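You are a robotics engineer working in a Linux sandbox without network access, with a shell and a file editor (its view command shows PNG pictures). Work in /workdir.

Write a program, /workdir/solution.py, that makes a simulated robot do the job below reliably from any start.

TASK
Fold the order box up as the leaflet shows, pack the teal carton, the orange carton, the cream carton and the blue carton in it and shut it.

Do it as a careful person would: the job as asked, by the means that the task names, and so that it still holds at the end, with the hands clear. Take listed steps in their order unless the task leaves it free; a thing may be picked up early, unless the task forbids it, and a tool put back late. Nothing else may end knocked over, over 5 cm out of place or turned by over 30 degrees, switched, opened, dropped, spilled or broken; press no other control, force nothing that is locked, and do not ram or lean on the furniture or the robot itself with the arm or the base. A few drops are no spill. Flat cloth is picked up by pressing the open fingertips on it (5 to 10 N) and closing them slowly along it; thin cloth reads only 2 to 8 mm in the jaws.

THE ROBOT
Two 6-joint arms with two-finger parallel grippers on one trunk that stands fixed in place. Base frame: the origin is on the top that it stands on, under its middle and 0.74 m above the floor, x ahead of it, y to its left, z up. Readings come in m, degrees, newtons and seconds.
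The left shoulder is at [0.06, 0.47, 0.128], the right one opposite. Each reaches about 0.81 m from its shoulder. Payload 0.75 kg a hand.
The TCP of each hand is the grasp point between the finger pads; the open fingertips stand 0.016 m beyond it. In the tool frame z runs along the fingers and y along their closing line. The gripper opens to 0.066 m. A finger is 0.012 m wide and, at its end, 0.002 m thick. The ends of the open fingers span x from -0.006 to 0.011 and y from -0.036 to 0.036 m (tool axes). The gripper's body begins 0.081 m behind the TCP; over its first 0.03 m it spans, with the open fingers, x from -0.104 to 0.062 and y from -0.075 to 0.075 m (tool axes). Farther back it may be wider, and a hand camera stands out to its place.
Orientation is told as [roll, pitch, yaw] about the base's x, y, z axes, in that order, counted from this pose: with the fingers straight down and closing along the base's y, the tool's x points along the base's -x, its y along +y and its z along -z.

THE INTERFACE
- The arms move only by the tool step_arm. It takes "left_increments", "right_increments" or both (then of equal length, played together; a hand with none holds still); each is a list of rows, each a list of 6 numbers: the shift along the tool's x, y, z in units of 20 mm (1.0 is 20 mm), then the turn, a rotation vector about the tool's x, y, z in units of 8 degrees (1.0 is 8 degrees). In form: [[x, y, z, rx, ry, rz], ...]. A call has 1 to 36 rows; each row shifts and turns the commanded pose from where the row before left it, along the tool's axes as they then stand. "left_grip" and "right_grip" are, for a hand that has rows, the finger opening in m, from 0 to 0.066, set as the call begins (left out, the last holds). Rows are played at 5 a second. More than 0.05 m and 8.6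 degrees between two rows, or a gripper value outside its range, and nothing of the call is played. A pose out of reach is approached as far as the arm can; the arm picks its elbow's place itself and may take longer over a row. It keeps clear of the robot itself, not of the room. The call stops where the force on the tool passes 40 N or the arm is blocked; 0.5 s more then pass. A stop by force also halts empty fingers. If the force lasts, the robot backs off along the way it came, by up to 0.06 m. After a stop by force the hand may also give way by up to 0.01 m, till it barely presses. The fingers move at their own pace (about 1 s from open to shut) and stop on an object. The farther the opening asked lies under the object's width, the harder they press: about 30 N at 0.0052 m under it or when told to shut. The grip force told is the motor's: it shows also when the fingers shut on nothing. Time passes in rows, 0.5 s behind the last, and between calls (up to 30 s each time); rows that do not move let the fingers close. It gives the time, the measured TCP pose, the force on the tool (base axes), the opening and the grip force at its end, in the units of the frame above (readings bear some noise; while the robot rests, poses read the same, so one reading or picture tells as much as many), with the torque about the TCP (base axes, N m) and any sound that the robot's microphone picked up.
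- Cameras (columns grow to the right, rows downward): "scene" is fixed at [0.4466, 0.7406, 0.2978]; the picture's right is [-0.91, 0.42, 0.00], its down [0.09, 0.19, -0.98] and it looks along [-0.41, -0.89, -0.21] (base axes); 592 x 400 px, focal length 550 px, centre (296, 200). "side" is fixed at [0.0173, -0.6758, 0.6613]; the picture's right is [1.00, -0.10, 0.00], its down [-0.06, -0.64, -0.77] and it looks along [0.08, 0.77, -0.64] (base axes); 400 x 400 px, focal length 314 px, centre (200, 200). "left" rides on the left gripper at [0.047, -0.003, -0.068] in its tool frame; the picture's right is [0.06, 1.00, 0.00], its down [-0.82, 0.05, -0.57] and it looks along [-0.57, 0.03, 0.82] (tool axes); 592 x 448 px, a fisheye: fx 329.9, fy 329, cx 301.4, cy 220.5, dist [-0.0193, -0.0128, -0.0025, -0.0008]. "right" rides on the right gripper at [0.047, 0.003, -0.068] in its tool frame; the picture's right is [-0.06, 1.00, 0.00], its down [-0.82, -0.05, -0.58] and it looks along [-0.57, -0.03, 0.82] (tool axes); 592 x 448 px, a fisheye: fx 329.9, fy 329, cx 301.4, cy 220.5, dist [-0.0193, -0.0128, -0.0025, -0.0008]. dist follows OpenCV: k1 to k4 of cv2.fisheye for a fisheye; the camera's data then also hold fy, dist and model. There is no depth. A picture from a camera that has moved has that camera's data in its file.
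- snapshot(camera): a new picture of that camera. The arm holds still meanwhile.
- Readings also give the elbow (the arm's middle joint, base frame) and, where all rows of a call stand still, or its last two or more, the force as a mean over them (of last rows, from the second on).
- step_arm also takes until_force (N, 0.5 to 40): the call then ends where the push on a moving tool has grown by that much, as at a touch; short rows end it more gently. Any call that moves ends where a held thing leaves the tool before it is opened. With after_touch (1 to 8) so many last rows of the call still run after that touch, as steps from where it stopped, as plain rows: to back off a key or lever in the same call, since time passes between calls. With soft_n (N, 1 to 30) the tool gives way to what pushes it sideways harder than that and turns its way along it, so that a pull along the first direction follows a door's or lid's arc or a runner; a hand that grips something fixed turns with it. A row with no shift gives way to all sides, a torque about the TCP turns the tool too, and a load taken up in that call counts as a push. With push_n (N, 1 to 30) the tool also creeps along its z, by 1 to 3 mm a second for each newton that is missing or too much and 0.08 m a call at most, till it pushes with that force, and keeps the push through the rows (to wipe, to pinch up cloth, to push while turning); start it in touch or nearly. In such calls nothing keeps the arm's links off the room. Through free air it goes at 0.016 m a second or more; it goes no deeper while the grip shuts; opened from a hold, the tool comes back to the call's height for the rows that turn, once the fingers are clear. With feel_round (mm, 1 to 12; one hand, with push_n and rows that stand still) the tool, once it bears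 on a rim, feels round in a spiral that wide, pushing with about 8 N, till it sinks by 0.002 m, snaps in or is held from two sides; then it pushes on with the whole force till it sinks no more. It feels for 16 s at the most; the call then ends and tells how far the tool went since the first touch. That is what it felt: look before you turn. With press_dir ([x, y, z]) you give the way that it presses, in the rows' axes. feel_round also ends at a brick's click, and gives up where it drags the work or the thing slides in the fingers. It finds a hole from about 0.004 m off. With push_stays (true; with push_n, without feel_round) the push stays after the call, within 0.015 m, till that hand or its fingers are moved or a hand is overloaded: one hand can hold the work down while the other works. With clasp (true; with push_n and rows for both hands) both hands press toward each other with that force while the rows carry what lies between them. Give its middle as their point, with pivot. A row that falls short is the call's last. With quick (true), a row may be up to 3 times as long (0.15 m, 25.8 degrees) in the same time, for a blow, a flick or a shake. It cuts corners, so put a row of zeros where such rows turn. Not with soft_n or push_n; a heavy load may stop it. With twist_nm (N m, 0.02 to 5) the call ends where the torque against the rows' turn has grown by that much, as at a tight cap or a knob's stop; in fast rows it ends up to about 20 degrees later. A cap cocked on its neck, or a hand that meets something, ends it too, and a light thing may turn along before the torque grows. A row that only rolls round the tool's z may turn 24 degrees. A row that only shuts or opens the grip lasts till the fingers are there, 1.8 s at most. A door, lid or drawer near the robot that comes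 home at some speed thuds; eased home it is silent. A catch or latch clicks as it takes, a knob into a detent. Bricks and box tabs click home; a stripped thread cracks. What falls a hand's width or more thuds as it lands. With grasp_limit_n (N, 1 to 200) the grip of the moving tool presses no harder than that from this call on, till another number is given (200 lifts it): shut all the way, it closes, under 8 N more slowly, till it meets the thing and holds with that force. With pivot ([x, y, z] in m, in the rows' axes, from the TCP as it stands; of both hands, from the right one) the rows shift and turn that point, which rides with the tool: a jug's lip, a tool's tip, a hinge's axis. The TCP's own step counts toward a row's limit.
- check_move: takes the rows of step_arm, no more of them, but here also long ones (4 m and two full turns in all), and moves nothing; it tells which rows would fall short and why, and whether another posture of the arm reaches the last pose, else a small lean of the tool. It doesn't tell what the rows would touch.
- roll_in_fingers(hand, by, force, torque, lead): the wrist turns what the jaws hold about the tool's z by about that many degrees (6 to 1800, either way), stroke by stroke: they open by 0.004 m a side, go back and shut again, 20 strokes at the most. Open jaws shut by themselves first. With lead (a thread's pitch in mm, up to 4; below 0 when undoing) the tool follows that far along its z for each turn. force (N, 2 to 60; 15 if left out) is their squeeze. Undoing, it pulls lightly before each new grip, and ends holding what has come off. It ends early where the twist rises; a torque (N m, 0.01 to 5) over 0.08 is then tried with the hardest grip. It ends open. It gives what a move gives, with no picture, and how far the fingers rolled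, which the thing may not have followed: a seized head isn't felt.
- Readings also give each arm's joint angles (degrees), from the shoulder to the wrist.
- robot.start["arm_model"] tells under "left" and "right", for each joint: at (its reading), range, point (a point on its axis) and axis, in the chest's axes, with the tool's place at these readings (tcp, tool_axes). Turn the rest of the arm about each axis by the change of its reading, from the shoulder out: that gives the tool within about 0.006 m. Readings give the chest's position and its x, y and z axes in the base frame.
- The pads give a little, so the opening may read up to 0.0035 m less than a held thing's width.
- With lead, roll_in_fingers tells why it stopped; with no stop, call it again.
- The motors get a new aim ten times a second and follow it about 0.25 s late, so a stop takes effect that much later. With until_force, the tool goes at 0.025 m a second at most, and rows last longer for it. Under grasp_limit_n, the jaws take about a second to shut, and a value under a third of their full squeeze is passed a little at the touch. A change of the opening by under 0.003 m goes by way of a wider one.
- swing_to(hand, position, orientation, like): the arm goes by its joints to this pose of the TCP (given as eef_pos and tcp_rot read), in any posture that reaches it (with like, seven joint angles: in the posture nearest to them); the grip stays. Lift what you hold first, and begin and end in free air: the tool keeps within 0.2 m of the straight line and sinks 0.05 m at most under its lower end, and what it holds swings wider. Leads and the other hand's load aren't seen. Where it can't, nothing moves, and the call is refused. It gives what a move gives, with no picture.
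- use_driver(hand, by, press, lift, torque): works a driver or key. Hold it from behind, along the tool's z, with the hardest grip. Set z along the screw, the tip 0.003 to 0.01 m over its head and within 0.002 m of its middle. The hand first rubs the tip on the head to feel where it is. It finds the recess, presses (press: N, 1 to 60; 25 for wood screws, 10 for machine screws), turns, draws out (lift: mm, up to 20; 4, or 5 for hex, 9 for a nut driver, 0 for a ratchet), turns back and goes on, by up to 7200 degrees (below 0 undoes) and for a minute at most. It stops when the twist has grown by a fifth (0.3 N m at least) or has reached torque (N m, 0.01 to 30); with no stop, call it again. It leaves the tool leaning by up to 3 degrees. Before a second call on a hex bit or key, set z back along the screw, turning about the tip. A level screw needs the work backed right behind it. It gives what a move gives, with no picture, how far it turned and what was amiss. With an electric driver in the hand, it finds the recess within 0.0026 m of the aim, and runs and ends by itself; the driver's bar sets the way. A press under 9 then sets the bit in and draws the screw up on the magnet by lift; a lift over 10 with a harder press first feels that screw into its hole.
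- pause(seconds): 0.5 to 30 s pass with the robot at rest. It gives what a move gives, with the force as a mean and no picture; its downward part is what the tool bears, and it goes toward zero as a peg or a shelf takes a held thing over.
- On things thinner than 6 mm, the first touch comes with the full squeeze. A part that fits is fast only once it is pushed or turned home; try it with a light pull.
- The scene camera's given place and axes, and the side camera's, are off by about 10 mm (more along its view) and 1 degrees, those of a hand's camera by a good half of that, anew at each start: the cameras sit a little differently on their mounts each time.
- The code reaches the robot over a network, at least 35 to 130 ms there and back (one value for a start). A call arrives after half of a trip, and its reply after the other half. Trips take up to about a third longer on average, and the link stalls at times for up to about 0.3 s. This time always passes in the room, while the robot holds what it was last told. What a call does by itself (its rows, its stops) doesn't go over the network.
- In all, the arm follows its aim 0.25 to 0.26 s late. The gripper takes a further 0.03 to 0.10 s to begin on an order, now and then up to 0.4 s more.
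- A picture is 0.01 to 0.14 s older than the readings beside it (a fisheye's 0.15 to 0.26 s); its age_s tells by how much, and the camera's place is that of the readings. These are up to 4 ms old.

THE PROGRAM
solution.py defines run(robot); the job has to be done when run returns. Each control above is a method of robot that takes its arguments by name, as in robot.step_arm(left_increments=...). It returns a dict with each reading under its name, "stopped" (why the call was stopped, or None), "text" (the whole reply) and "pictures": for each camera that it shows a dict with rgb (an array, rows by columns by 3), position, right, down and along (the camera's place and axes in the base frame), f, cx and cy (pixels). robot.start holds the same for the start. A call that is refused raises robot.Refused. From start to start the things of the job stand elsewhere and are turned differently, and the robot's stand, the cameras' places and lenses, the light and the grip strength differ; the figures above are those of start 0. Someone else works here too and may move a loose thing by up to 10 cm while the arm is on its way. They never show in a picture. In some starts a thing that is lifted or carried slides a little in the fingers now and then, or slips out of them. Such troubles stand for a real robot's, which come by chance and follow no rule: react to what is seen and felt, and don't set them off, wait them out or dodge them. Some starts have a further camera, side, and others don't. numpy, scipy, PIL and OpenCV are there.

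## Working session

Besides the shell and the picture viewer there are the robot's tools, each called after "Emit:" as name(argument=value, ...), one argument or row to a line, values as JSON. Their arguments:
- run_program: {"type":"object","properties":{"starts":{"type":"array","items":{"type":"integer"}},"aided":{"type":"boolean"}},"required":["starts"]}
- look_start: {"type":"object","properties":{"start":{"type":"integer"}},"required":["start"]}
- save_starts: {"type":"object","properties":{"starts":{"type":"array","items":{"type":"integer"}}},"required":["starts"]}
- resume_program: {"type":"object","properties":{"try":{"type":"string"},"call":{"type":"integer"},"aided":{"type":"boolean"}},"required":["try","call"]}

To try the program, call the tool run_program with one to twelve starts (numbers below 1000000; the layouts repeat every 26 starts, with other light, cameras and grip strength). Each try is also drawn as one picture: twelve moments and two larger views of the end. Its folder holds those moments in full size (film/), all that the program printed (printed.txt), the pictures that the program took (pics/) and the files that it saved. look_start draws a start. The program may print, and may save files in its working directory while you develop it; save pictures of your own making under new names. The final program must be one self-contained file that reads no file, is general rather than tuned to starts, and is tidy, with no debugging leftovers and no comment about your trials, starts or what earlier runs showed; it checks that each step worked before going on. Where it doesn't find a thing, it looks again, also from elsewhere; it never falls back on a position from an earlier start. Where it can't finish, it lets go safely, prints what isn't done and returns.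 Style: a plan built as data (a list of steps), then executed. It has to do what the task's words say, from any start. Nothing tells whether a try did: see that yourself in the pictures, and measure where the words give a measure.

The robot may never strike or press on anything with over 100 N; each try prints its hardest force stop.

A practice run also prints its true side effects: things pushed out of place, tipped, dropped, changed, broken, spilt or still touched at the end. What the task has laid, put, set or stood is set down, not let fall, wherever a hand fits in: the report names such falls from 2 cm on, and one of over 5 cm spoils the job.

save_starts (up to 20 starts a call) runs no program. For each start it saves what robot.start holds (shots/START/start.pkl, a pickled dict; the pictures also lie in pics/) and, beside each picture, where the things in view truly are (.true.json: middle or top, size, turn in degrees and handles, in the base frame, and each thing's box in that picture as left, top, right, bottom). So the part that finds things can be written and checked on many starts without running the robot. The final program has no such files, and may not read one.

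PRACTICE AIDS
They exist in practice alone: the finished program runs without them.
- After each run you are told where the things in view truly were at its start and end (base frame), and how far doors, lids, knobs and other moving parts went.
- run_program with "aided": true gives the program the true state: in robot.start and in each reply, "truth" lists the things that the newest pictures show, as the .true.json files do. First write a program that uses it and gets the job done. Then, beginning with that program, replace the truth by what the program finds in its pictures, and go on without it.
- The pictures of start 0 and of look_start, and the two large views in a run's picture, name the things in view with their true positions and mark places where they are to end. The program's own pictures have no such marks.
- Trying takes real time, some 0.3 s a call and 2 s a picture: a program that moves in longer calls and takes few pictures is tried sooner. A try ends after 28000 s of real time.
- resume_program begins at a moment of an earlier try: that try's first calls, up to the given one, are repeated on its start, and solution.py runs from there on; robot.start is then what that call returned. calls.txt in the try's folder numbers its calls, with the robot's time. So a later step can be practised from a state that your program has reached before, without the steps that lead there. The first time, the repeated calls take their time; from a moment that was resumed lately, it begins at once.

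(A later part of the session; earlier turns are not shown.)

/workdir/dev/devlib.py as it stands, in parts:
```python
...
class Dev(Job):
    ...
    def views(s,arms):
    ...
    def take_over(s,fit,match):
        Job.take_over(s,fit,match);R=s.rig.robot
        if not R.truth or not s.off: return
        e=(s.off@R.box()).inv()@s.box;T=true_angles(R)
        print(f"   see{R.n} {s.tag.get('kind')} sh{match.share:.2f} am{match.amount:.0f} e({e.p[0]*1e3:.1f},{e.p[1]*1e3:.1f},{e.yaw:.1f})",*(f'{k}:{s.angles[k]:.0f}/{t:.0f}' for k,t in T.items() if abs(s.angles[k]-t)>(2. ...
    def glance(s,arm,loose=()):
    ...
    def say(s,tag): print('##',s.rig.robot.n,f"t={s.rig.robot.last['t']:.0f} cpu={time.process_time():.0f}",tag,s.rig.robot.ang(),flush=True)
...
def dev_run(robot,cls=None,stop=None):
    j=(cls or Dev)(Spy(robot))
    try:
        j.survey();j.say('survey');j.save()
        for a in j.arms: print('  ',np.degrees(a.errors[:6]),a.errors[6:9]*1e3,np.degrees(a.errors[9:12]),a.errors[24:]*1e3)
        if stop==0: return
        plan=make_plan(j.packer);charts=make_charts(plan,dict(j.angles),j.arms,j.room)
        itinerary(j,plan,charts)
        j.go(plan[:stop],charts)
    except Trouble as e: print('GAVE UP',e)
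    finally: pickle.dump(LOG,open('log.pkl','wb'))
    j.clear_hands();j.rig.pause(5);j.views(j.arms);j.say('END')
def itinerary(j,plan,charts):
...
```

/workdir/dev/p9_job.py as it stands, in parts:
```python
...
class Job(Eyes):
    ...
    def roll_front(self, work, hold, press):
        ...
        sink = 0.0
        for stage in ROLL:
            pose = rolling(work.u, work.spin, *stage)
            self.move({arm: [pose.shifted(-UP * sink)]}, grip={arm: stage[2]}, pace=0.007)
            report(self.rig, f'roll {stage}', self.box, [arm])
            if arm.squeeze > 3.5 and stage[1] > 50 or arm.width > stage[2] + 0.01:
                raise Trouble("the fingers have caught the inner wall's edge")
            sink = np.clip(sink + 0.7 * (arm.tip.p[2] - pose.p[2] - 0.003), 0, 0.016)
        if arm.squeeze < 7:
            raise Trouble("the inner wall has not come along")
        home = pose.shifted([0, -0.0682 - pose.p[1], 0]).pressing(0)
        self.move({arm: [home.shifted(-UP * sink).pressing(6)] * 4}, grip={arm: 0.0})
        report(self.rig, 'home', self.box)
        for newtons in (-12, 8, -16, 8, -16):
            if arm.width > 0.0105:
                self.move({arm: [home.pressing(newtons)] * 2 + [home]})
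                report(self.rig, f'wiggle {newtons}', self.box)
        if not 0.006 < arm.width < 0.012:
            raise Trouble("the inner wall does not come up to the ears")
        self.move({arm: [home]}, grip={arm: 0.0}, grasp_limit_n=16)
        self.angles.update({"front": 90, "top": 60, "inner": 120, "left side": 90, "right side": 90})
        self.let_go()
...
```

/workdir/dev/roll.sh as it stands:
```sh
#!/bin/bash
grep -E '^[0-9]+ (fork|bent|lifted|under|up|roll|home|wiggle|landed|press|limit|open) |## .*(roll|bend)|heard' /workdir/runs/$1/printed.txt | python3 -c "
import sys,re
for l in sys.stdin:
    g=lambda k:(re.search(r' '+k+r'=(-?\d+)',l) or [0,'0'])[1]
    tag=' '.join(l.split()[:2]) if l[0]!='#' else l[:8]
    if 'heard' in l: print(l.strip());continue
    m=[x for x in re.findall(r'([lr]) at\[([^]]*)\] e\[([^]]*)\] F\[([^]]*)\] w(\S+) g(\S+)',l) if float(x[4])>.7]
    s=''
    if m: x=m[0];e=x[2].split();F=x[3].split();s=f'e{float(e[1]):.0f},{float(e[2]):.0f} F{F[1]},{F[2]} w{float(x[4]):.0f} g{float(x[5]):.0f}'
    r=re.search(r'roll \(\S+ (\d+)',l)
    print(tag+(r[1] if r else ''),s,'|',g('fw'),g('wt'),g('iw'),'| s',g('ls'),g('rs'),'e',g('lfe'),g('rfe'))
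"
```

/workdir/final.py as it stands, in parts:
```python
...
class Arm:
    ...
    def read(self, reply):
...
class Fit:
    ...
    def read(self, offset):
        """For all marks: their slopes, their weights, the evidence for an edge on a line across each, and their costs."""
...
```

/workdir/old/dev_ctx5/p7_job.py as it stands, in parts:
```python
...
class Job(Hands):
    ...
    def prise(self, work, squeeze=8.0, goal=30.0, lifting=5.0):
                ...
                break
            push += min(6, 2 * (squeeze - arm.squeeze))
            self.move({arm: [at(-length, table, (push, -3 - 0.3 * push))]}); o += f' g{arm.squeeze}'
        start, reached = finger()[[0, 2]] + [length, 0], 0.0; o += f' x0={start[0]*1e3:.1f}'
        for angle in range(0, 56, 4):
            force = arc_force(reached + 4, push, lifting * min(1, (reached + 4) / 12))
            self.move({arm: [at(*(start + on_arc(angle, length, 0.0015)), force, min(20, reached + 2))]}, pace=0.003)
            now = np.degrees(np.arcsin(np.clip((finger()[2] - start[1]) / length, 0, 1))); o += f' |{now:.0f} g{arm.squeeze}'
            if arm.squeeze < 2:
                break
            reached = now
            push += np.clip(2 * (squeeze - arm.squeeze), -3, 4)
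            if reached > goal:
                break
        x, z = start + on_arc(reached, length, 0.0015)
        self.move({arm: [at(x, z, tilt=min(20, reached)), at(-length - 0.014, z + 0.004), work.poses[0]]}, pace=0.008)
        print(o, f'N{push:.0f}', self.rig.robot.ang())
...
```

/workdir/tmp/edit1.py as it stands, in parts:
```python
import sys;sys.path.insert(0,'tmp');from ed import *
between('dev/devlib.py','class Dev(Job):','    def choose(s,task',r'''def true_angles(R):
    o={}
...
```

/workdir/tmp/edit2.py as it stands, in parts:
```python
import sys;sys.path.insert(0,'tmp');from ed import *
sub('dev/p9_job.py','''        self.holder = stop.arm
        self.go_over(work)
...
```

```bash
cd /workdir; for s in 2 7 13; do echo == $s; dev/roll.sh 058_start$s | sed -n '6,40p' | grep -v "roll56\|roll42\|roll28\|under\|up " | tr '\n' ';' | cut -c1-1100; echo; done; cat > dev/sum.py <<'EOF'
import sys,re,glob
for a in sys.argv[1:]:
  for f in sorted(glob.glob(f'/workdir/runs/{a}*/printed.txt')):
    L=open(f).read().split('\n');print('==',f.split('/')[-2],sum(l.startswith('   shift') for l in L),'shifts',sum(bool(re.match(r'   look [1-9]',l)) for l in L),'relooks',[l for l in L if l.startswith('total')][:1],[l[:30] for l in L if ' END' in l])
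    last=None
    for l in L:
        if l.startswith('## '):
            w=re.sub(r'## \d+ t=\d+ cpu=\d+ | box \[.*','',l)
            if w==last: print('   again:',w,l[:8])
            last=w
        elif re.match(r'^[a-zG][a-zA-Z ]+(:| UP)',l) and not l.startswith('total') or 'Error' in l or 'no room' in l or '!! the' in l or 'skipped' in l or 'force' in l and '!!' in l: print('  ',l[:150])
        elif (m:=re.match(r'   see\d+ \w+ sh(\S+) am\S+ e\((\S+),(\S+),(\S+)\)',l)) and (max(abs(float(m[2])),abs(float(m[3])))>6 or abs(float(m[4]))>2 or float(m[1])<1.4): print('  ',l[:120])
        elif re.match(r'   look [2-9]',l): print('  ',l)
EOF
python3 dev/sum.py 058; grep -h "carton \|room\b.*\]\|leaflet\|tray e" runs/058_start{2,7,13}/printed.txt | grep -v "^##\|use room" | cut -c1-150
```

```text
== 2
229 roll17 e1,5 F-7,4 w37 g0 | 90 8 101 | s 88 87 e 90 90;230 roll9 e1,5 F-8,4 w33 g0 | 87 9 119 | s 88 87 e 90 89;232 roll3 e1,10 F-8,3 w19 g16 | 90 12 136 | s 88 88 e 90 90;233 roll0 e4,20 F-9,14 w17 g16 | 90 18 134 | s 88 88 e 90 90;234 home e3,26 F-6,25 w16 g12 | 90 27 131 | s 89 88 e 90 90;235 wiggle e3,11 F-6,2 w14 g20 | 90 34 130 | s 89 89 e 90 90;236 wiggle e3,12 F1,-6 w13 g20 | 90 37 128 | s 89 89 e 90 90;237 wiggle e2,11 F4,3 w12 g20 | 91 42 127 | s 89 89 e 90 90;238 wiggle e2,11 F-1,-7 w11 g20 | 91 45 126 | s 89 89 e 90 90;239 wiggle e2,11 F-1,2 w10 g17 | 91 49 125 | s 89 89 e 90 90;247 landed e1,10 F4,7 w8 g15 | 91 58 121 | s 90 89 e 90 90;248 press e1,12 F0,10 w8 g15 | 90 62 118 | s 90 89 e 90 90;!! 249 ['heard: click, click'];249 limit e1,10 F2,10 w9 g9 | 90 81 100 | s 90 89 e 90 90;250 limit e1,9 F-6,7 w9 g6 | 90 85 96 | s 90 89 e 90 90;251 open e3,10 F2,-5 w55 g0 | 90 87 94 | s 90 89 e 90 90;## 263 t  | 89 86 93 | s 90 89 e 90 90;

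== 7
235 roll17 e1,6 F-9,2 w37 g1 | 90 10 100 | s 90 88 e 90 90;236 roll9 e1,6 F-9,4 w28 g3 | 90 11 122 | s 90 88 e 90 90;238 roll3 e3,8 F0,5 w22 g9 | 90 12 136 | s 90 88 e 90 90;239 roll0 e4,16 F-8,11 w16 g16 | 90 27 132 | s 90 89 e 90 90;240 home e3,20 F-2,20 w13 g28 | 91 35 130 | s 90 89 e 90 90;241 wiggle e2,10 F-1,2 w11 g26 | 91 44 127 | s 90 89 e 90 90;242 wiggle e2,10 F-1,-7 w10 g24 | 91 50 125 | s 90 89 e 90 90;249 landed e3,13 F-2,-5 w9 g14 | 91 56 122 | s 90 89 e 90 90;250 press e2,11 F4,11 w8 g16 | 90 60 119 | s 90 90 e 90 90;251 limit e2,10 F3,6 w9 g11 | 90 74 106 | s 90 90 e 90 90;!! 252 ['heard: click, click'];252 limit e1,8 F-4,4 w9 g6 | 90 82 98 | s 90 90 e 90 90;253 open e1,10 F-2,-5 w55 g0 | 90 85 95 | s 90 90 e 90 90;## 265 t  | 89 84 95 | s 90 90 e 90 90;

== 13
257 roll17 e1,4 F-6,3 w37 g1 | 90 28 84 | s 88 90 e 90 90;258 roll9 e0,5 F-5,4 w27 g2 | 86 28 108 | s 88 90 e 89 89;260 roll3 e3,2 F-1,-3 w20 g4 | 90 25 130 | s 89 90 e 90 90;261 roll0 e4,6 F4,13 w14 g8 | 91 38 128 | s 89 90 e 90 90;262 home e2,6 F2,12 w9 g27 | 91 51 125 | s 89 90 e 90 90;270 landed e-2,8 F-1,-5 w8 g14 | 90 59 120 | s 90 90 e 90 90;271 press e-2,5 F-1,9 w8 g14 | 90 63 116 | s 90 90 e 90 90;272 limit e-1,4 F-1,4 w9 g10 | 90 68 112 | s 90 90 e 90 90;!! 273 ['heard: click, click'];273 limit e-1,3 F-1,3 w9 g8 | 90 80 100 | s 90 90 e 90 90;274 open e-1,7 F1,-6 w54 g0 | 90 83 97 | s 90 90 e 90 90;## 285 t  | 90 82 97 | s 90 90 e 90 90;

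== 058_start0 7 shifts 6 relooks ['total 161 '] ['## 463 t=827 cpu=158 END box [']
   roll the inner wall into its slots: the inner wall has not come along
   roll the inner wall into its slots: the inner wall has not come along
   again: roll the inner wall into its slots ## 310 t
      no room at [220. -40.   0.] 130.0
   roll the inner wall into its slots: the inner wall has not come along
   again: roll the inner wall into its slots ## 356 t
   roll the inner wall into its slots: the inner wall has not come along
   again: roll the inner wall into its slots ## 402 t
   roll the inner wall into its slots: the inner wall has not come along
   again: roll the inner wall into its slots ## 453 t
   GAVE UP it does not work
== 058_start13 6 shifts 2 relooks ['total 164 '] ['## 513 t=882 cpu=144 END box [']
== 058_start2 3 shifts 3 relooks ['total 80 flsu:20 '] ['## 507 t=888 cpu=195 END box [']
   again: fold the left wing up ## 375 t
== 058_start7 3 shifts 4 relooks ['total 77 flsu:20 '] ['## 498 t=854 cpu=210 END box [']
   leaflet [  0.65  -0.02  -0.   -99.43  62.12] (np.float64(33.02346046163726), np.float32(2.085268), np.float32(30.692593))
   room [ 128.35 -241.11    1.31] 84.50032785590584 -0.061757135396977886 ['teal', 'orange', 'cream', 'blue']
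   tray e [-1.43 -1.39  1.31]
   carton teal [0.082, -0.196, 0.014] -92.0 0 e [-0.22 -0.95 -1.47] 0 in box [-273.    -65.83    2.53] 78
   carton teal [0.306, -0.114, 0.013] -79.0 0 e [-1.03 -0.84 -0.4 ] 0 in box [-37.44 -23.88   2.6 ] 91
   carton orange [0.075, -0.276, 0.013] -98.0 0 e [-0.73 -1.26 -1.83] -1 in box [-292.66 -144.37    2.17] 71
   carton orange [0.38, -0.098, 0.012] -79.0 0 e [-1.68 -1.3  -0.82] 0 in box [ 37.3  -20.7    2.18] 91
   carton cream [0.175, -0.204, 0.013] -98.0 0 e [ 0.28 -1.35 -0.89] 0 in box [-182.76  -91.85    3.11] 72
   carton cream [0.37, -0.039, 0.012] 101.0 0 e [0.39 0.68 0.25] 0 in box [37.63 39.63  3.25] 90
   carton blue [0.168, -0.284, 0.014] -92.0 0 e [-0.28 -2.31 -1.42] 0 in box [-205.62 -165.89    2.58] 77
   carton blue [0.298, -0.053, 0.013] 100.0 0 e [ 0.11  0.56 -0.06] -1 in box [-35.3   37.94   2.94] 89
   leaflet [  0.64   0.14   0.   -80.83  60.87] (np.float64(34.27333304025706), np.float32(2.357427), np.float32(26.078625))
   room [ 111.91 -248.19    1.8 ] 83.1375917591437 -0.06246760387391559 ['teal', 'orange', 'cream', 'blue']
   tray e [-0.74  2.66  1.8 ]
   carton teal [0.071, -0.202, 0.014] -93.0 0 e [-0.22  2.64 -1.54] 0 in box [-254.3   188.25    2.46] 27
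   carton teal [0.365, -0.124, 0.013] -31.0 0 e [-1.44  3.44 -0.6 ] 1 in box [-38.66 -24.91   2.4 ] 90
   carton orange [0.062, -0.281, 0.013] -99.0 0 e [-0.22  3.88 -1.82] -1 in box [-328.18  153.77    2.18] 20
   carton orange [0.401, -0.057, 0.012] -30.0 0 e [-1.18  3.9  -0.35] 1 in box [ 37.37 -23.69   2.65] 90
   carton cream [0.163, -0.212, 0.013] -99.0 0 e [-0.69  2.98 -0.99] 0 in box [-217.59  102.13    3.01] 21
   carton cream [0.347, -0.026, 0.012] 149.0 0 e [ 0.65 -3.83  0.51] 1 in box [37.47 39.82  3.51] 90
   carton blue [0.154, -0.291, 0.014] -93.0 0 e [-0.51  3.93 -1.55] 0 in box [-290.08   71.18    2.45] 27
   carton blue [0.311, -0.091, 0.013] 149.0 0 e [-0.65 -2.73  0.02] 0 in box [-37.5   37.9    3.02] 89
   leaflet [-0.4  -0.05  0.   71.04 58.66] (np.float64(20.46173649549998), np.float32(1.7611997), np.float32(28.105844))
   room [144.94 192.5   -1.62] 78.86139945494106 0.3095070346697452 ['teal', 'orange', 'cream', 'blue']
   tray e [-1.5  -4.17 -1.62]
   carton teal [0.189, 0.144, 0.014] 82.0 0 e [-0.98 -2.62 -1.01] -1 in box [ -61.92 -217.29    2.99] -118
   carton teal [0.231, -0.046, 0.013] 110.0 0 e [-1.82 -0.25 -0.25] -1 in box [-37.65 -25.1    2.75] 90
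   carton orange [0.205, 0.222, 0.013] 76.0 0 e [-0.54 -2.97 -1.39] -1 in box [-102.91 -286.55    2.61] -124
   carton orange [0.163, -0.073, 0.012] 110.0 0 e [-1.64  0.53 -0.59] 0 in box [ 37.2  -21.69   2.41] 91
   carton cream [0.098, 0.162, 0.013] 76.0 0 e [ 0.76 -2.42 -0.57] -1 in box [  17.75 -265.91    3.43] -124
   carton cream [0.184, -0.133, 0.012] 110.0 0 e [-0.92  1.5  -0.05] -1 in box [37.58 40.33  2.95] -90
   carton blue [0.114, 0.241, 0.014] 82.0 0 e [-0.45 -3.24 -0.95] -1 in box [ -25.23 -334.66    3.05] -118
   carton blue [0.252, -0.105, 0.013] 110.0 0 e [-2.13  0.64 -0.06] 0 in box [-37.31  37.46   2.94] 90
```

```bash
cd /workdir; awk '/fold the flap up box/{f=1} f' runs/058_start2/printed.txt | sed -E 's/box \[[^]]*\] //; s/ (rs|ls|lbe|rbe|rfe|lfe|fw|wt|iw)=[-0-9?]+//g; s/ t0//' | cut -c1-190 | head -42
```

```text
## 321 t=577 cpu=182 fold the flap up 10.0 bw=11 lf=58
STATE 321
   use room 19 r c0 [-123  190   19] z[ 0.6  0.  -0.8] x[-0.  1. -0.] q5 65 || l c6 [-12 190   3] z[-0.7  0.  -0.7] x[-0. -1. -0.] q5 90
   see325 glance sh2.14 am24 e(-1.6,-0.5,-0.4) top:90/81
326 lid down l at[-12 191   3] e[0.5 0.6 2.1] F[ 1 -1  6] w0.0 g15.6 10.0 t11 bw=11 lf=58
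   see330 glance sh2.12 am23 e(-1.2,-0.5,-0.3) inner:90/98
331 land 0.0 r at[-122  190   19] e[-0.9 -0.3  2. ] F[-2  1  6] w55.0 g0.1 10.0 t5 bw=10 lf=58
332 top l at[-12 188  16] e[-0.1 -0.9  1.3] F[ 2  0 -4] w0.0 g16.0 | r at[-103  192   25] e[-2.7  2.5  0.9] F[-3 -6  2] w55.4 g0.0 9.0 t4 llw=1 bw=10 l=-1 lf=58
333 pressed l at[-13 189   3] e[-0.7 -0.2 -0.6] F[ 5 -3 26] w0.0 g15.6 | r at[-99 191  28] e[0.1 0.7 1.7] F[-2  4 -8] w56.2 g1.8 10.0 t10 llw=20 rlw=2 bw=10 lf=58
334 first 0 l at[-13 189   2] e[-0.7 -0.2 -0.6] F[ 5 -3 27] w0.0 g15.7 | r at[-98 191  32] e[-2.7  0.6 -3.1] F[ -1   7 -10] w56.2 g1.4 10.0 t10 llw=26 rlw=2 bw=10 lf=58
335 first 2 l at[-13 189   2] e[-0.7 -0.2 -0.6] F[ 4 -3 27] w0.0 g15.2 | r at[-90 190  44] e[-0.4  0.3  0.1] F[-3  1 -9] w56.2 g2.3 10.0 t10 llw=48 rlw=2 bw=10 lf=58
336 first 0 l at[-13 189   2] e[-0.7 -0.2 -0.6] F[ 4 -3 27] w0.0 g15.8 | r at[-85 192  46] e[-7.3  1.5 -1.4] F[ -9 -16   1] w56.3 g1.9 10.0 t10 llw=55 rlw=2 bw=10 lf=58
   over 5 107.48863131437875 0.014264488780602066 [ -9.7 -16.7   5.1] 10.0 t10 llw=85 rlw=2 bw=10 lf=58
   over 6 109.44395067406683 0.012180677191906214 [ -9.7 -15.9   6.3] 10.0 t10 llw=83 rlw=2 bw=10 lf=58
   over 10 181.3432723832125 0.00338837846658575 [-8.7 -1.9  5.5] 10.0 t10 llw=52 rlw=2 bw=10 lf=58
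340 held l at[-13 189   2] e[-0.8 -0.2 -0.8] F[ 2 -1 27] w0.0 g15.9 | r at[-67 199  20] e[-24.7   9.4 -12.4] F[-8  4  6] w56.3 g2.4 10.0 t10 llw=52 rlw=2 bw=10 lf=58
   look 0 [61.49  2.01 65.22] True False
   look 1 [139.68   2.01 145.43] True False
   see352 look sh2.01 am145 e(-1.4,0.6,-0.6) top:90/81 inner:90/98
## 352 t=634 cpu=185 fold the left wing up 10.0 llw=44 rlw=2? bw=11? lf=58
   use room 19 r c0 [-123  190   19] z[ 0.6  0.  -0.8] x[-0.  1. -0.] q5 65 || l c6 [-12 190   3] z[-0.7  0.  -0.7] x[-0. -1. -0.] q5 90
   see355 glance sh1.99 am30 e(-0.8,0.7,-0.4)
356 lid down l at[-12 190   3] e[-0.1 -0.4  2. ] F[ 1 -1  6] w0.0 g16.1 10.0 t10 llw=44 rlw=2 bw=10 lf=58
   see360 glance sh1.99 am55 e(-0.8,-0.0,-0.5) inner:90/98
361 land 0.1 r at[-122  190   19] e[-1.5  0.1  2.1] F[-1 -6  6] w54.7 g0.0 10.0 t5 llw=44 rlw=1 bw=10 lf=58
362 top l at[-12 190  16] e[ 1.1 -0.9  1.1] F[ 0 -1 -5] w0.0 g16.0 | r at[-101  192   25] e[-1.1  1.8  1. ] F[ -3 -10   2] w55.0 g0.0 10.0 t5 llw=44 rlw=1 bw=10 lf=58
363 pressed l at[-13 191   3] e[ 0.2  0.3 -0.4] F[ 2 -1 27] w0.0 g15.4 | r at[-92 190  35] e[7.2 0.4 9.3] F[ 1  1 -5] w55.0 g0.0 10.0 t10 llw=44 rlw=1 bw=10 lf=58
364 first 0 l at[-13 191   2] e[-0.   0.5 -0.5] F[ 1 -1 26] w0.0 g15.3 | r at[-90 190  39] e[ 5.8 -0.5  4.7] F[-1  1 -7] w55.4 g0.8 10.0 t10 llw=50 rlw=1 bw=10 lf=58
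365 first 0 l at[-12 191   2] e[ 0.4  0.6 -0.5] F[ 1  0 26] w0.0 g15.9 | r at[-86 189  43] e[ 3.6 -0.7  1.4] F[-1  5 -8] w55.5 g0.9 10.0 t10 llw=61 rlw=1 bw=10 lf=58
366 first 0 l at[-12 191   2] e[ 0.4  0.6 -0.6] F[ 2 -2 26] w0.0 g15.7 | r at[-78 189  47] e[-0.3 -0.8 -0.3] F[ -7 -14  -1] w55.8 g2.0 10.0 t10 llw=77 rlw=1 bw=10 lf=58
   over 5 146.36226137597762 0.026905330064537224 [ -5.5 -15.2   5.1] 10.0 t10 llw=144 rlw=1 bw=10 lf=58
   over 6 155.9517334219694 0.02705089572360221 [ -4.4 -10.7   4.3] 10.0 t10 llw=154 rlw=1 bw=10 lf=58
   over 10 162.00391644225226 0.027241592083688867 [-4.  -0.7  6.5] 10.0 t10 llw=162 rlw=1 bw=10 lf=58
370 held l at[-12 191   3] e[ 0.3  0.5 -0.5] F[-1  2 26] w0.0 g15.0 | r at[-46 192  28] e[-4.1  2.2 -4.2] F[-2  3  5] w54.9 g0.0 10.0 t10 llw=166 rlw=1 bw=10 lf=58
   look 0 [96.26  2.28 75.79] True True
   see375 look sh2.28 am76 e(-1.0,-0.1,-0.6) inner:90/98
## 375 t=675 cpu=186 fold the left wing up 10.0 llw=98 rlw=1 bw=11 lf=58
STATE 375
   use room 14 l c7 [123 180  16] z[-0.5 -0.2 -0.8] x[ 0.4 -0.9 -0. ] q5 77 || r c9 [ -8 190   3] z[ 0.4  0.2 -0.9] x[0.8 0.4 0.5] q5 44
   see379 glance sh2.07 am52 e(-1.1,0.3,-0.5) top:90/81
380 lid down r at[ -7 192   7] e[0.9 1.8 5.8] F[-4 -7  7] w0.0 g15.0 10.0 t10 llw=98 rlw=1 bw=10 lf=58
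   see384 glance sh2.10 am25 e(-0.7,-0.1,-0.5)
```

```bash
cd /workdir; cat > tmp/edit3.py <<'EOF'
import sys;sys.path.insert(0,'tmp');from ed import *
sub('dev/p9_job.py','if arm.squeeze < 7:','if arm.squeeze < 2:')
sub('dev/p9_job.py','for newtons in (-12, 8, -16, 8, -16):','for newtons in (-12, 8, -16, 8, -16, 8, -18):')
sub('dev/devlib.py',"j.views(j.arms);j.say('END')","j.views(j.arms);j.say('END');print(' '*2500+'.')")
sub('dev/devlib.py',"for k,t in T.items() if abs(","for k,t in T.items() if not(k in('top','inner') and s.angles['top']==90) and abs(")
EOF
python3 tmp/edit3.py
```

```text
(no output)
```

Emit:
run_program(
  starts=[26,27,29,30,31,32,34,35,36,37,38,44],
  aided=true,
)

```text
start 26: the program ran to its end; ended at 1587 s after 1019 calls; force stops 0; side effects: none; picture: runs/059_start26/film.png
truly, at the start (base frame, m): order box middle [0.152, -0.13, 0.002], turned 92.0 degrees; teal carton middle [0.178, 0.16, 0.014], turned 96.0 degrees; order box inside top [0.15, -0.13, 0.003], turned 92.0 degrees; orange carton middle [0.174, 0.24, 0.013], turned 90.0 degrees; cream carton middle [0.085, 0.155, 0.013], turned 90.0 degrees; blue carton middle [0.081, 0.235, 0.014], turned 96.0 degrees; order box right front ear middle [0.245, -0.005, 0.002], turned to -0.0 degrees (shut 90.0, open 0.0); order box inner wall middle [0.302, -0.124, 0.002], turned to -0.0 degrees (shut 90.0, open 0.0); order box wall top middle [0.275, -0.125, 0.002], turned to -0.0 degrees (shut 90.0, open 0.0); order box front wall middle [0.248, -0.126, 0.002], turned to -0.0 degrees (shut 90.0, open 0.0); order box right side middle [0.147, -0.009, 0.002], turned to 0.0 degrees (shut 90.0, open 0.0); order box left front ear middle [0.254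, -0.246, 0.002], turned to -0.0 degrees (shut 90.0, open 0.0); picking tray middle [0.128, 0.198, 0.006], turned 93.0 degrees; order box right back ear middle [0.052, -0.013, 0.002], turned to 0.0 degrees (shut 90.0, open 0.0); order box left side middle [0.157, -0.25, 0.002], turned to 0.0 degrees (shut 90.0, open 0.0); order box back wall middle [0.056, -0.134, 0.002], turned to -0.0 degrees (shut 90.0, open 0.0)
truly, at the end (base frame, m): order box middle [0.228, -0.073, 0.002], turned -159.0 degrees; teal carton middle [0.253, -0.036, 0.013], turned 112.0 degrees; orange carton middle [0.185, -0.063, 0.012], turned -68.0 degrees; cream carton middle [0.209, -0.125, 0.012], turned -68.0 degrees; blue carton middle [0.279, -0.096, 0.013], turned 112.0 degrees; order box lid middle [0.262, -0.16, 0.105], turned to 46.6 degrees (shut 90.0, open 0.0); order box lid flap middle [0.253, -0.136, 0.182], turned to 48.6 degrees (shut 90.0, open 0.0); order box right lid wing middle [0.17, -0.176, 0.105], turned to 89.2 degrees (shut 90.0, open 0.0); order box back wall middle [0.26, -0.154, 0.02], turned to 51.1 degrees (shut 90.0, open 0.0); order box right back ear middle [0.189, -0.163, 0.025], turned to 87.8 degrees (shut 90.0, open 0.0); order box left lid wing middle [0.341, -0.109, 0.105], turned to 89.3 degrees (shut 90.0, open 0.0); picking tray middle [0.125, 0.193, 0.006], turned 92.0 degrees; order box left back ear middle [0.318, -0.113, 0.025], turned to 87.2 degrees (shut 90.0, open 0.0); order box right side middle [0.139, -0.108, 0.026], turned to 90.8 degrees (shut 90.0, open 0.0); order box left side middle [0.318, -0.038, 0.026], turned to 90.1 degrees (shut 90.0, open 0.0); order box wall top middle [0.19, 0.026, 0.038], turned to 46.9 degrees (shut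 90.0, open 0.0)
truly, parts that move: order box right front ear turns from 90 (shut) to 0 (open) degrees: -0 at the start, -59.5 to 152.1 on the way, 87.6 at the end; order box inner wall turns from 90 (shut) to 0 (open) degrees: -0 at the start, -0 to 131.2 on the way, 75.1 at the end; order box wall top turns from 90 (shut) to 0 (open) degrees: -0 at the start, -0 to 83.3 on the way, 46.9 at the end; order box front wall turns from 90 (shut) to 0 (open) degrees: -0 at the start, -0.1 to 90.6 on the way, 43.6 at the end; order box right side turns from 90 (shut) to 0 (open) degrees: 0 at the start, 0 to 154.9 on the way, 90.8 at the end; order box left front ear turns from 90 (shut) to 0 (open) degrees: -0 at the start, -46.2 to 154 on the way, 86.8 at the end; order box right back ear turns from 90 (shut) to 0 (open) degrees: 0 at the start, -59.5 to 153.7 on the way, 87.8 at the end; order box left side turns from 90 (shut) to 0 (open) degrees: 0 at the start, 0 to 151.1 on the way, 90.1 at the end
                                                                                                                                                                                                                                                                                                                                                                                                                                                                                                                                                                                                                                                                                                                                                                                                                                                                                                                                                                                                                                                                                                                                                                                                                                                                                                                                                                                                                                    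                                                                                                                                                                                                                                                                                                                                                                                                                                                                                                                                                                                                                                                                                                                                                                                                                                                                                                                                                                                                                                                                                                                                                              .

start 27: the program ran to its end; ended at 867 s after 503 calls; force stops 0; side effects: none; picture: runs/059_start27/film.png
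truly, at the start (base frame, m): order box middle [0.17, -0.095, 0.002], turned 110.0 degrees; teal carton middle [0.181, 0.156, 0.014], turned 94.0 degrees; order box inside top [0.169, -0.096, 0.003], turned 110.0 degrees; orange carton middle [0.18, 0.236, 0.013], turned 88.0 degrees; cream carton middle [0.088, 0.155, 0.013], turned 88.0 degrees; blue carton middle [0.087, 0.235, 0.014], turned 94.0 degrees; order box inner wall middle [0.311, -0.043, 0.002], turned to -0.0 degrees (shut 90.0, open 0.0); order box wall top middle [0.286, -0.052, 0.002], turned to -0.0 degrees (shut 90.0, open 0.0); order box front wall middle [0.26, -0.062, 0.002], turned to -0.0 degrees (shut 90.0, open 0.0); order box right front ear middle [0.22, 0.052, 0.002], turned to -0.0 degrees (shut 90.0, open 0.0); order box right side middle [0.128, 0.018, 0.002], turned to 0.0 degrees (shut 90.0, open 0.0); order box left front ear middle [0.303, -0.174, 0.002], turned to -0.0 degrees (shut 90.0, open 0.0); order box left side middle [0.212, -0.208, 0.002], turned to 0.0 degrees (shut 90.0, open 0.0); order box back wall middle [0.08, -0.128, 0.002], turned to -0.0 degrees (shut 90.0, open 0.0); picking tray middle [0.133, 0.196, 0.006], turned 91.0 degrees; order box right back ear middle [0.039, -0.015, 0.002], turned to 0.0 degrees (shut 90.0, open 0.0)
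truly, at the end (base frame, m): order box middle [0.219, -0.041, 0.002], turned -150.0 degrees; teal carton middle [0.239, -0.002, 0.013], turned 120.0 degrees; order box inside top [0.219, -0.043, 0.003], turned -150.0 degrees; orange carton middle [0.175, -0.038, 0.012], turned -61.0 degrees; cream carton middle [0.207, -0.093, 0.012], turned 120.0 degrees; blue carton middle [0.27, -0.056, 0.013], turned 119.0 degrees; picking tray middle [0.133, 0.196, 0.006], turned 91.0 degrees; order box right back ear middle [0.192, -0.135, 0.025], turned to 89.6 degrees (shut 90.0, open 0.0); order box back wall middle [0.254, -0.103, 0.026], turned to 89.8 degrees (shut 90.0, open 0.0); order box right lid wing middle [0.142, -0.088, 0.03], turned to 95.3 degrees (shut 90.0, open 0.0); order box left back ear middle [0.313, -0.066, 0.026], turned to 89.6 degrees (shut 90.0, open 0.0); order box right side middle [0.135, -0.089, 0.026], turned to 90.1 degrees (shut 90.0, open 0.0); order box left front ear middle [0.243, 0.052, 0.026], turned to 89.6 degrees (shut 90.0, open 0.0); order box lid middle [0.221, -0.046, 0.048], turned to 91.7 degrees (shut 90.0, open 0.0); order box wall top middle [0.185, 0.018, 0.05], turned to 81.4 degrees (shut 90.0, open 0.0); order box front wall middle [0.183, 0.021, 0.026], turned to 89.5 degrees (shut 90.0, open 0.0)
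truly, parts that move: order box inner wall turns from 90 (shut) to 0 (open) degrees: -0 at the start, -0 to 126.9 on the way, 97.7 at the end; order box wall top turns from 90 (shut) to 0 (open) degrees: -0 at the start, -0 to 86.6 on the way, 81.4 at the end; order box front wall turns from 90 (shut) to 0 (open) degrees: -0 at the start, -0.1 to 90.6 on the way, 89.5 at the end; order box right front ear turns from 90 (shut) to 0 (open) degrees: -0 at the start, -62.3 to 159.3 on the way, 89.6 at the end; order box right side turns from 90 (shut) to 0 (open) degrees: 0 at the start, 0 to 155.8 on the way, 90.1 at the end; order box left front ear turns from 90 (shut) to 0 (open) degrees: -0 at the start, -41.2 to 154.9 on the way, 89.6 at the end; order box left side turns from 90 (shut) to 0 (open) degrees: 0 at the start, 0 to 149.7 on the way, 89.3 at the end; order box back wall turns from 90 (shut) to 0 (open) degrees: -0 at the start, -1.5 to 90.5 on the way, 89.8 at the end
                                                                                                                                                                                                                                                                                                                                                                                                                                                                                                                                                                                                                                                                                                                                                                                                                                                                                                                                                                                                                                                                                                                                                                                                                                                                                                                                                                                                                                                         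                                                                                                                                                                                                                                                                                                                                                                                                                                                                                                                                                                                                                                                                                                                                                                                                                                                                                                                                                                                                                                                                                                                                         .

start 29: the program ran to its end; ended at 939 s after 549 calls; force stops 0; side effects: none; picture: runs/059_start29/film.png
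truly, at the start (base frame, m): order box middle [0.163, 0.032, 0.002], turned -84.0 degrees; teal carton middle [0.08, -0.21, 0.014], turned -87.0 degrees; order box inside top [0.165, 0.032, 0.003], turned -84.0 degrees; orange carton middle [0.079, -0.29, 0.013], turned -93.0 degrees; cream carton middle [0.173, -0.21, 0.013], turned -93.0 degrees; blue carton middle [0.172, -0.29, 0.014], turned -87.0 degrees; order box left lid wing middle [0.34, 0.161, 0.002], turned to 0.0 degrees (shut 90.0, open 0.0); order box left back ear middle [0.246, 0.161, 0.002], turned to 0.0 degrees (shut 90.0, open 0.0); picking tray middle [0.127, -0.25, 0.006], turned -90.0 degrees; order box left side middle [0.151, 0.152, 0.002], turned to 0.0 degrees (shut 90.0, open 0.0)
truly, at the end (base frame, m): order box middle [0.245, -0.061, 0.002], turned -21.0 degrees; teal carton middle [0.201, -0.07, 0.013], turned -111.0 degrees; order box inside top [0.245, -0.059, 0.003], turned -21.0 degrees; orange carton middle [0.079, -0.29, 0.013], turned -93.0 degrees; cream carton middle [0.173, -0.21, 0.013], turned -93.0 degrees; blue carton middle [0.172, -0.29, 0.014], turned -87.0 degrees; order box lid flap middle [0.31, 0.111, 0.156], turned to 58.6 degrees (shut 90.0, open 0.0); picking tray middle [0.127, -0.25, 0.006], turned -90.0 degrees; order box right front ear middle [0.284, -0.149, 0.026], turned to 89.6 degrees (shut 90.0, open 0.0); order box wall top middle [0.221, -0.125, 0.05], turned to 75.1 degrees (shut 90.0, open 0.0); order box left lid wing middle [0.209, 0.099, 0.099], turned to 95.6 degrees (shut 90.0, open 0.0); order box front wall middle [0.219, -0.128, 0.026], turned to 89.6 degrees (shut 90.0, open 0.0); order box inner wall middle [0.222, -0.122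, 0.028], turned to 103.8 degrees (shut 90.0, open 0.0); order box lid middle [0.298, 0.078, 0.086], turned to 8.6 degrees (shut 90.0, open 0.0); order box right side middle [0.335, -0.095, 0.026], turned to 89.2 degrees (shut 90.0, open 0.0); order box left front ear middle [0.158, -0.101, 0.026], turned to 89.6 degrees (shut 90.0, open 0.0)
truly, parts that move: order box left lid wing turns from 90 (shut) to 0 (open) degrees: 0 at the start, 0 to 161.9 on the way, 95.6 at the end; order box left back ear turns from 90 (shut) to 0 (open) degrees: 0 at the start, -60.3 to 153.5 on the way, 86.5 at the end; order box left side turns from 90 (shut) to 0 (open) degrees: 0 at the start, 0 to 155.1 on the way, 89.6 at the end; order box right side turns from 90 (shut) to 0 (open) degrees: 0 at the start, 0 to 152 on the way, 89.2 at the end; order box right back ear turns from 90 (shut) to 0 (open) degrees: 0 at the start, -49.4 to 157.5 on the way, 88.6 at the end; order box left front ear turns from 90 (shut) to 0 (open) degrees: -0 at the start, -60.3 to 158.9 on the way, 89.6 at the end; order box right front ear turns from 90 (shut) to 0 (open) degrees: -0 at the start, -49.5 to 160.4 on the way, 89.6 at the end; order box back wall turns from 90 (shut) to 0 (open) degrees: -0 at the start, -2 to 90.5 on the way, 42.5 at the end
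                                                                                                                                                                                                                                                                                                                                                                                                                                                                                                                                                                                                                                                                                                                                                                                                                                                                                                                                                                                                                                                                                                                                                                                                                                                                                                                                                                                                                                                                                                                                                                                                                                                                                                                                                                                                                                                                                                                                                                                                                                                                                                                                                                                                                                                                                                                                                                                                                                                                                                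                                                                                                  .

start 30: the program ran to its end; ended at 875 s after 517 calls; force stops 0; side effects: none; picture: runs/059_start30/film.png
truly, at the start (base frame, m): order box middle [0.14, -0.13, 0.002], turned 87.0 degrees; teal carton middle [0.179, 0.179, 0.014], turned 95.0 degrees; order box inside top [0.138, -0.129, 0.003], turned 87.0 degrees; orange carton middle [0.176, 0.258, 0.013], turned 89.0 degrees; cream carton middle [0.086, 0.175, 0.013], turned 89.0 degrees; blue carton middle [0.083, 0.255, 0.014], turned 95.0 degrees; order box left front ear middle [0.231, -0.255, 0.002], turned to -0.0 degrees (shut 90.0, open 0.0); picking tray middle [0.13, 0.217, 0.006], turned 92.0 degrees; order box left side middle [0.133, -0.25, 0.002], turned to 0.0 degrees (shut 90.0, open 0.0); order box inner wall middle [0.29, -0.138, 0.002], turned to 0.0 degrees (shut 90.0, open 0.0); order box wall top middle [0.263, -0.136, 0.002], turned to -0.0 degrees (shut 90.0, open 0.0); order box front wall middle [0.236, -0.135, 0.002], turned to -0.0 degrees (shut 90.0, open 0.0)
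truly, at the end (base frame, m): order box middle [0.218, 0.001, 0.002], turned -129.0 degrees; teal carton middle [0.222, 0.045, 0.013], turned 142.0 degrees; order box inside top [0.219, 0.0, 0.003], turned -129.0 degrees; orange carton middle [0.177, -0.013, 0.012], turned -38.0 degrees; cream carton middle [0.226, -0.055, 0.012], turned -39.0 degrees; blue carton middle [0.272, 0.004, 0.013], turned 141.0 degrees; picking tray middle [0.13, 0.217, 0.006], turned 92.0 degrees; order box right back ear middle [0.228, -0.096, 0.026], turned to 89.4 degrees (shut 90.0, open 0.0); order box left front ear middle [0.207, 0.096, 0.026], turned to 89.6 degrees (shut 90.0, open 0.0); order box left side middle [0.279, 0.076, 0.026], turned to 89.2 degrees (shut 90.0, open 0.0); order box left lid wing middle [0.278, 0.069, 0.032], turned to 92.9 degrees (shut 90.0, open 0.0); order box right lid wing middle [0.164, -0.073, 0.032], turned to 90.8 degrees (shut 90.0, open 0.0); order box right side middle [0.158, -0.075, 0.026], turned to 89.7 degrees (shut 90.0, open 0.0); order box back wall middle [0.275, -0.045, 0.026], turned to 87.3 degrees (shut 90.0, open 0.0); order box wall top middle [0.165, 0.044, 0.05], turned to 78.2 degrees (shut 90.0, open 0.0); order box front wall middle [0.162, 0.046, 0.026], turned to 89.5 degrees (shut 90.0, open 0.0)
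truly, parts that move: order box left front ear turns from 90 (shut) to 0 (open) degrees: -0 at the start, -39.2 to 159.7 on the way, 89.6 at the end; order box left side turns from 90 (shut) to 0 (open) degrees: 0 at the start, 0 to 149.3 on the way, 89.2 at the end; order box inner wall turns from 90 (shut) to 0 (open) degrees: 0 at the start, 0 to 132.6 on the way, 100.8 at the end; order box wall top turns from 90 (shut) to 0 (open) degrees: -0 at the start, -0 to 86.4 on the way, 78.2 at the end; order box front wall turns from 90 (shut) to 0 (open) degrees: -0 at the start, -0.1 to 90.6 on the way, 89.5 at the end; order box left back ear turns from 90 (shut) to 0 (open) degrees: 0 at the start, -39.1 to 149.6 on the way, 89.4 at the end; order box back wall turns from 90 (shut) to 0 (open) degrees: -0 at the start, -1.7 to 90.5 on the way, 87.3 at the end; order box right front ear turns from 90 (shut) to 0 (open) degrees: -0 at the start, -65.8 to 154.8 on the way, 89.6 at the end
                                                                                                                                                                                                                                                                                                                                                                                                                                                                                                                                                                                                                                                                                                                                                                                                                                                                                                                                                                                                                                                                                                                                                                                                                                                                                                                                                                                                                                                   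                                                                                                                                                                                                                                                                                                                                                                                                                                                                                                                                                                                                                                                                                                                                                                                                                                                                                                                                                                                                                                                                                                                                               .

start 31: the program ran to its end; ended at 971 s after 592 calls; force stops 1, the hardest at 46 N; side effects: none; picture: runs/059_start31/film.png
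truly, at the start (base frame, m): order box middle [0.164, -0.141, 0.002], turned 111.0 degrees; teal carton middle [0.187, 0.156, 0.014], turned 75.0 degrees; order box inside top [0.162, -0.141, 0.003], turned 111.0 degrees; orange carton middle [0.211, 0.232, 0.013], turned 69.0 degrees; cream carton middle [0.098, 0.184, 0.013], turned 69.0 degrees; blue carton middle [0.123, 0.261, 0.014], turned 75.0 degrees; order box inner wall middle [0.304, -0.087, 0.002], turned to -0.0 degrees (shut 90.0, open 0.0); order box wall top middle [0.279, -0.096, 0.002], turned to -0.0 degrees (shut 90.0, open 0.0); order box front wall middle [0.253, -0.106, 0.002], turned to -0.0 degrees (shut 90.0, open 0.0); order box right front ear middle [0.211, 0.007, 0.002], turned to -0.0 degrees (shut 90.0, open 0.0); order box left front ear middle [0.298, -0.218, 0.002], turned to -0.0 degrees (shut 90.0, open 0.0); order box right side middle [0.12, -0.028, 0.002], turned to 0.0 degrees (shut 90.0, open 0.0); picking tray middle [0.153, 0.209, 0.006], turned 72.0 degrees; order box left side middle [0.207, -0.253, 0.002], turned to 0.0 degrees (shut 90.0, open 0.0); order box back wall middle [0.074, -0.175, 0.002], turned to -0.0 degrees (shut 90.0, open 0.0); order box right back ear middle [0.032, -0.063, 0.002], turned to 0.0 degrees (shut 90.0, open 0.0)
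truly, at the end (base frame, m): order box middle [0.225, -0.057, 0.002], turned -171.0 degrees; teal carton middle [0.258, -0.027, 0.013], turned -80.0 degrees; order box inside top [0.226, -0.059, 0.003], turned -171.0 degrees; orange carton middle [0.187, -0.038, 0.012], turned -81.0 degrees; cream carton middle [0.195, -0.103, 0.012], turned 99.0 degrees; blue carton middle [0.269, -0.087, 0.013], turned -80.0 degrees; picking tray middle [0.154, 0.208, 0.006], turned 72.0 degrees; order box back wall middle [0.237, -0.129, 0.026], turned to 87.5 degrees (shut 90.0, open 0.0); order box right back ear middle [0.168, -0.136, 0.025], turned to 89.4 degrees (shut 90.0, open 0.0); order box left back ear middle [0.305, -0.113, 0.026], turned to 89.4 degrees (shut 90.0, open 0.0); order box lid middle [0.226, -0.064, 0.048], turned to 94.2 degrees (shut 90.0, open 0.0); order box right lid wing middle [0.136, -0.076, 0.029], turned to 93.0 degrees (shut 90.0, open 0.0); order box left lid wing middle [0.317, -0.047, 0.029], turned to 91.2 degrees (shut 90.0, open 0.0); order box right side middle [0.13, -0.073, 0.026], turned to 90.1 degrees (shut 90.0, open 0.0); order box left side middle [0.321, -0.041, 0.026], turned to 89.9 degrees (shut 90.0, open 0.0); order box left front ear middle [0.281, 0.021, 0.026], turned to 89.6 degrees (shut 90.0, open 0.0)
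truly, parts that move: order box inner wall turns from 90 (shut) to 0 (open) degrees: -0 at the start, -0 to 134.2 on the way, 102.8 at the end; order box wall top turns from 90 (shut) to 0 (open) degrees: -0 at the start, -0 to 86.3 on the way, 76.1 at the end; order box front wall turns from 90 (shut) to 0 (open) degrees: -0 at the start, -0.1 to 90.7 on the way, 89.6 at the end; order box right front ear turns from 90 (shut) to 0 (open) degrees: -0 at the start, -64.5 to 153.6 on the way, 89.6 at the end; order box left front ear turns from 90 (shut) to 0 (open) degrees: -0 at the start, -46.6 to 154.3 on the way, 89.6 at the end; order box right side turns from 90 (shut) to 0 (open) degrees: 0 at the start, 0 to 156.4 on the way, 90.1 at the end; order box left side turns from 90 (shut) to 0 (open) degrees: 0 at the start, 0 to 151.2 on the way, 89.9 at the end; order box back wall turns from 90 (shut) to 0 (open) degrees: -0 at the start, -1.2 to 90.5 on the way, 87.5 at the end
                                                                                                                                                                                                                                                                                                                                                                                                                                                                                                                                                                                                                                                                                                                                                                                                                                                                                                                                                                                                                                                                                                                                                                                                                                                                                                                                                                                                                                                        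                                                                                                                                                                                                                                                                                                                                                                                                                                                                                                                                                                                                                                                                                                                                                                                                                                                                                                                                                                                                                                                                                                                                          .

start 32: the program ran to its end; ended at 1005 s after 571 calls; force stops 0; side effects: none; picture: runs/059_start32/film.png
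truly, at the start (base frame, m): order box middle [0.188, 0.041, 0.002], turned -106.0 degrees; teal carton middle [0.083, -0.164, 0.014], turned -94.0 degrees; order box inside top [0.19, 0.04, 0.003], turned -106.0 degrees; orange carton middle [0.074, -0.243, 0.013], turned -100.0 degrees; cream carton middle [0.175, -0.175, 0.013], turned -100.0 degrees; blue carton middle [0.166, -0.254, 0.014], turned -94.0 degrees; order box right lid wing middle [0.34, -0.118, 0.002], turned to 0.0 degrees (shut 90.0, open 0.0); picking tray middle [0.126, -0.209, 0.006], turned -97.0 degrees; order box right back ear middle [0.246, -0.101, 0.002], turned to 0.0 degrees (shut 90.0, open 0.0); order box left back ear middle [0.313, 0.13, 0.002], turned to 0.0 degrees (shut 90.0, open 0.0); order box lid flap middle [0.45, -0.035, 0.002], turned to 0.0 degrees (shut 90.0, open 0.0); order box right side middle [0.155, -0.075, 0.002], turned to 0.0 degrees (shut 90.0, open 0.0); order box left side middle [0.222, 0.157, 0.002], turned to 0.0 degrees (shut 90.0, open 0.0); order box lid middle [0.367, -0.011, 0.002], turned to 0.0 degrees (shut 90.0, open 0.0); order box left lid wing middle [0.401, 0.094, 0.002], turned to 0.0 degrees (shut 90.0, open 0.0)
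truly, at the end (base frame, m): order box middle [0.351, -0.039, 0.002], turned 19.0 degrees; teal carton middle [0.325, -0.075, 0.013], turned -70.0 degrees; order box inside top [0.351, -0.037, 0.003], turned 19.0 degrees; orange carton middle [0.394, -0.049, 0.012], turned 110.0 degrees; cream carton middle [0.373, 0.013, 0.012], turned 109.0 degrees; blue carton middle [0.303, -0.015, 0.013], turned 109.0 degrees; picking tray middle [0.126, -0.209, 0.006], turned -97.0 degrees; order box left front ear middle [0.31, -0.125, 0.026], turned to 89.6 degrees (shut 90.0, open 0.0); order box wall top middle [0.374, -0.103, 0.05], turned to 75.5 degrees (shut 90.0, open 0.0); order box front wall middle [0.375, -0.106, 0.026], turned to 89.6 degrees (shut 90.0, open 0.0); order box inner wall middle [0.373, -0.1, 0.028], turned to 103.4 degrees (shut 90.0, open 0.0); order box lid flap middle [0.371, -0.095, 0.028], turned to 86.2 degrees (shut 90.0, open 0.0); order box left side middle [0.26, -0.07, 0.026], turned to 89.4 degrees (shut 90.0, open 0.0); order box left lid wing middle [0.266, -0.064, 0.03], turned to 99.9 degrees (shut 90.0, open 0.0); order box right front ear middle [0.438, -0.081, 0.026], turned to 89.6 degrees (shut 90.0, open 0.0); order box lid middle [0.349, -0.032, 0.048], turned to 93.5 degrees (shut 90.0, open 0.0)
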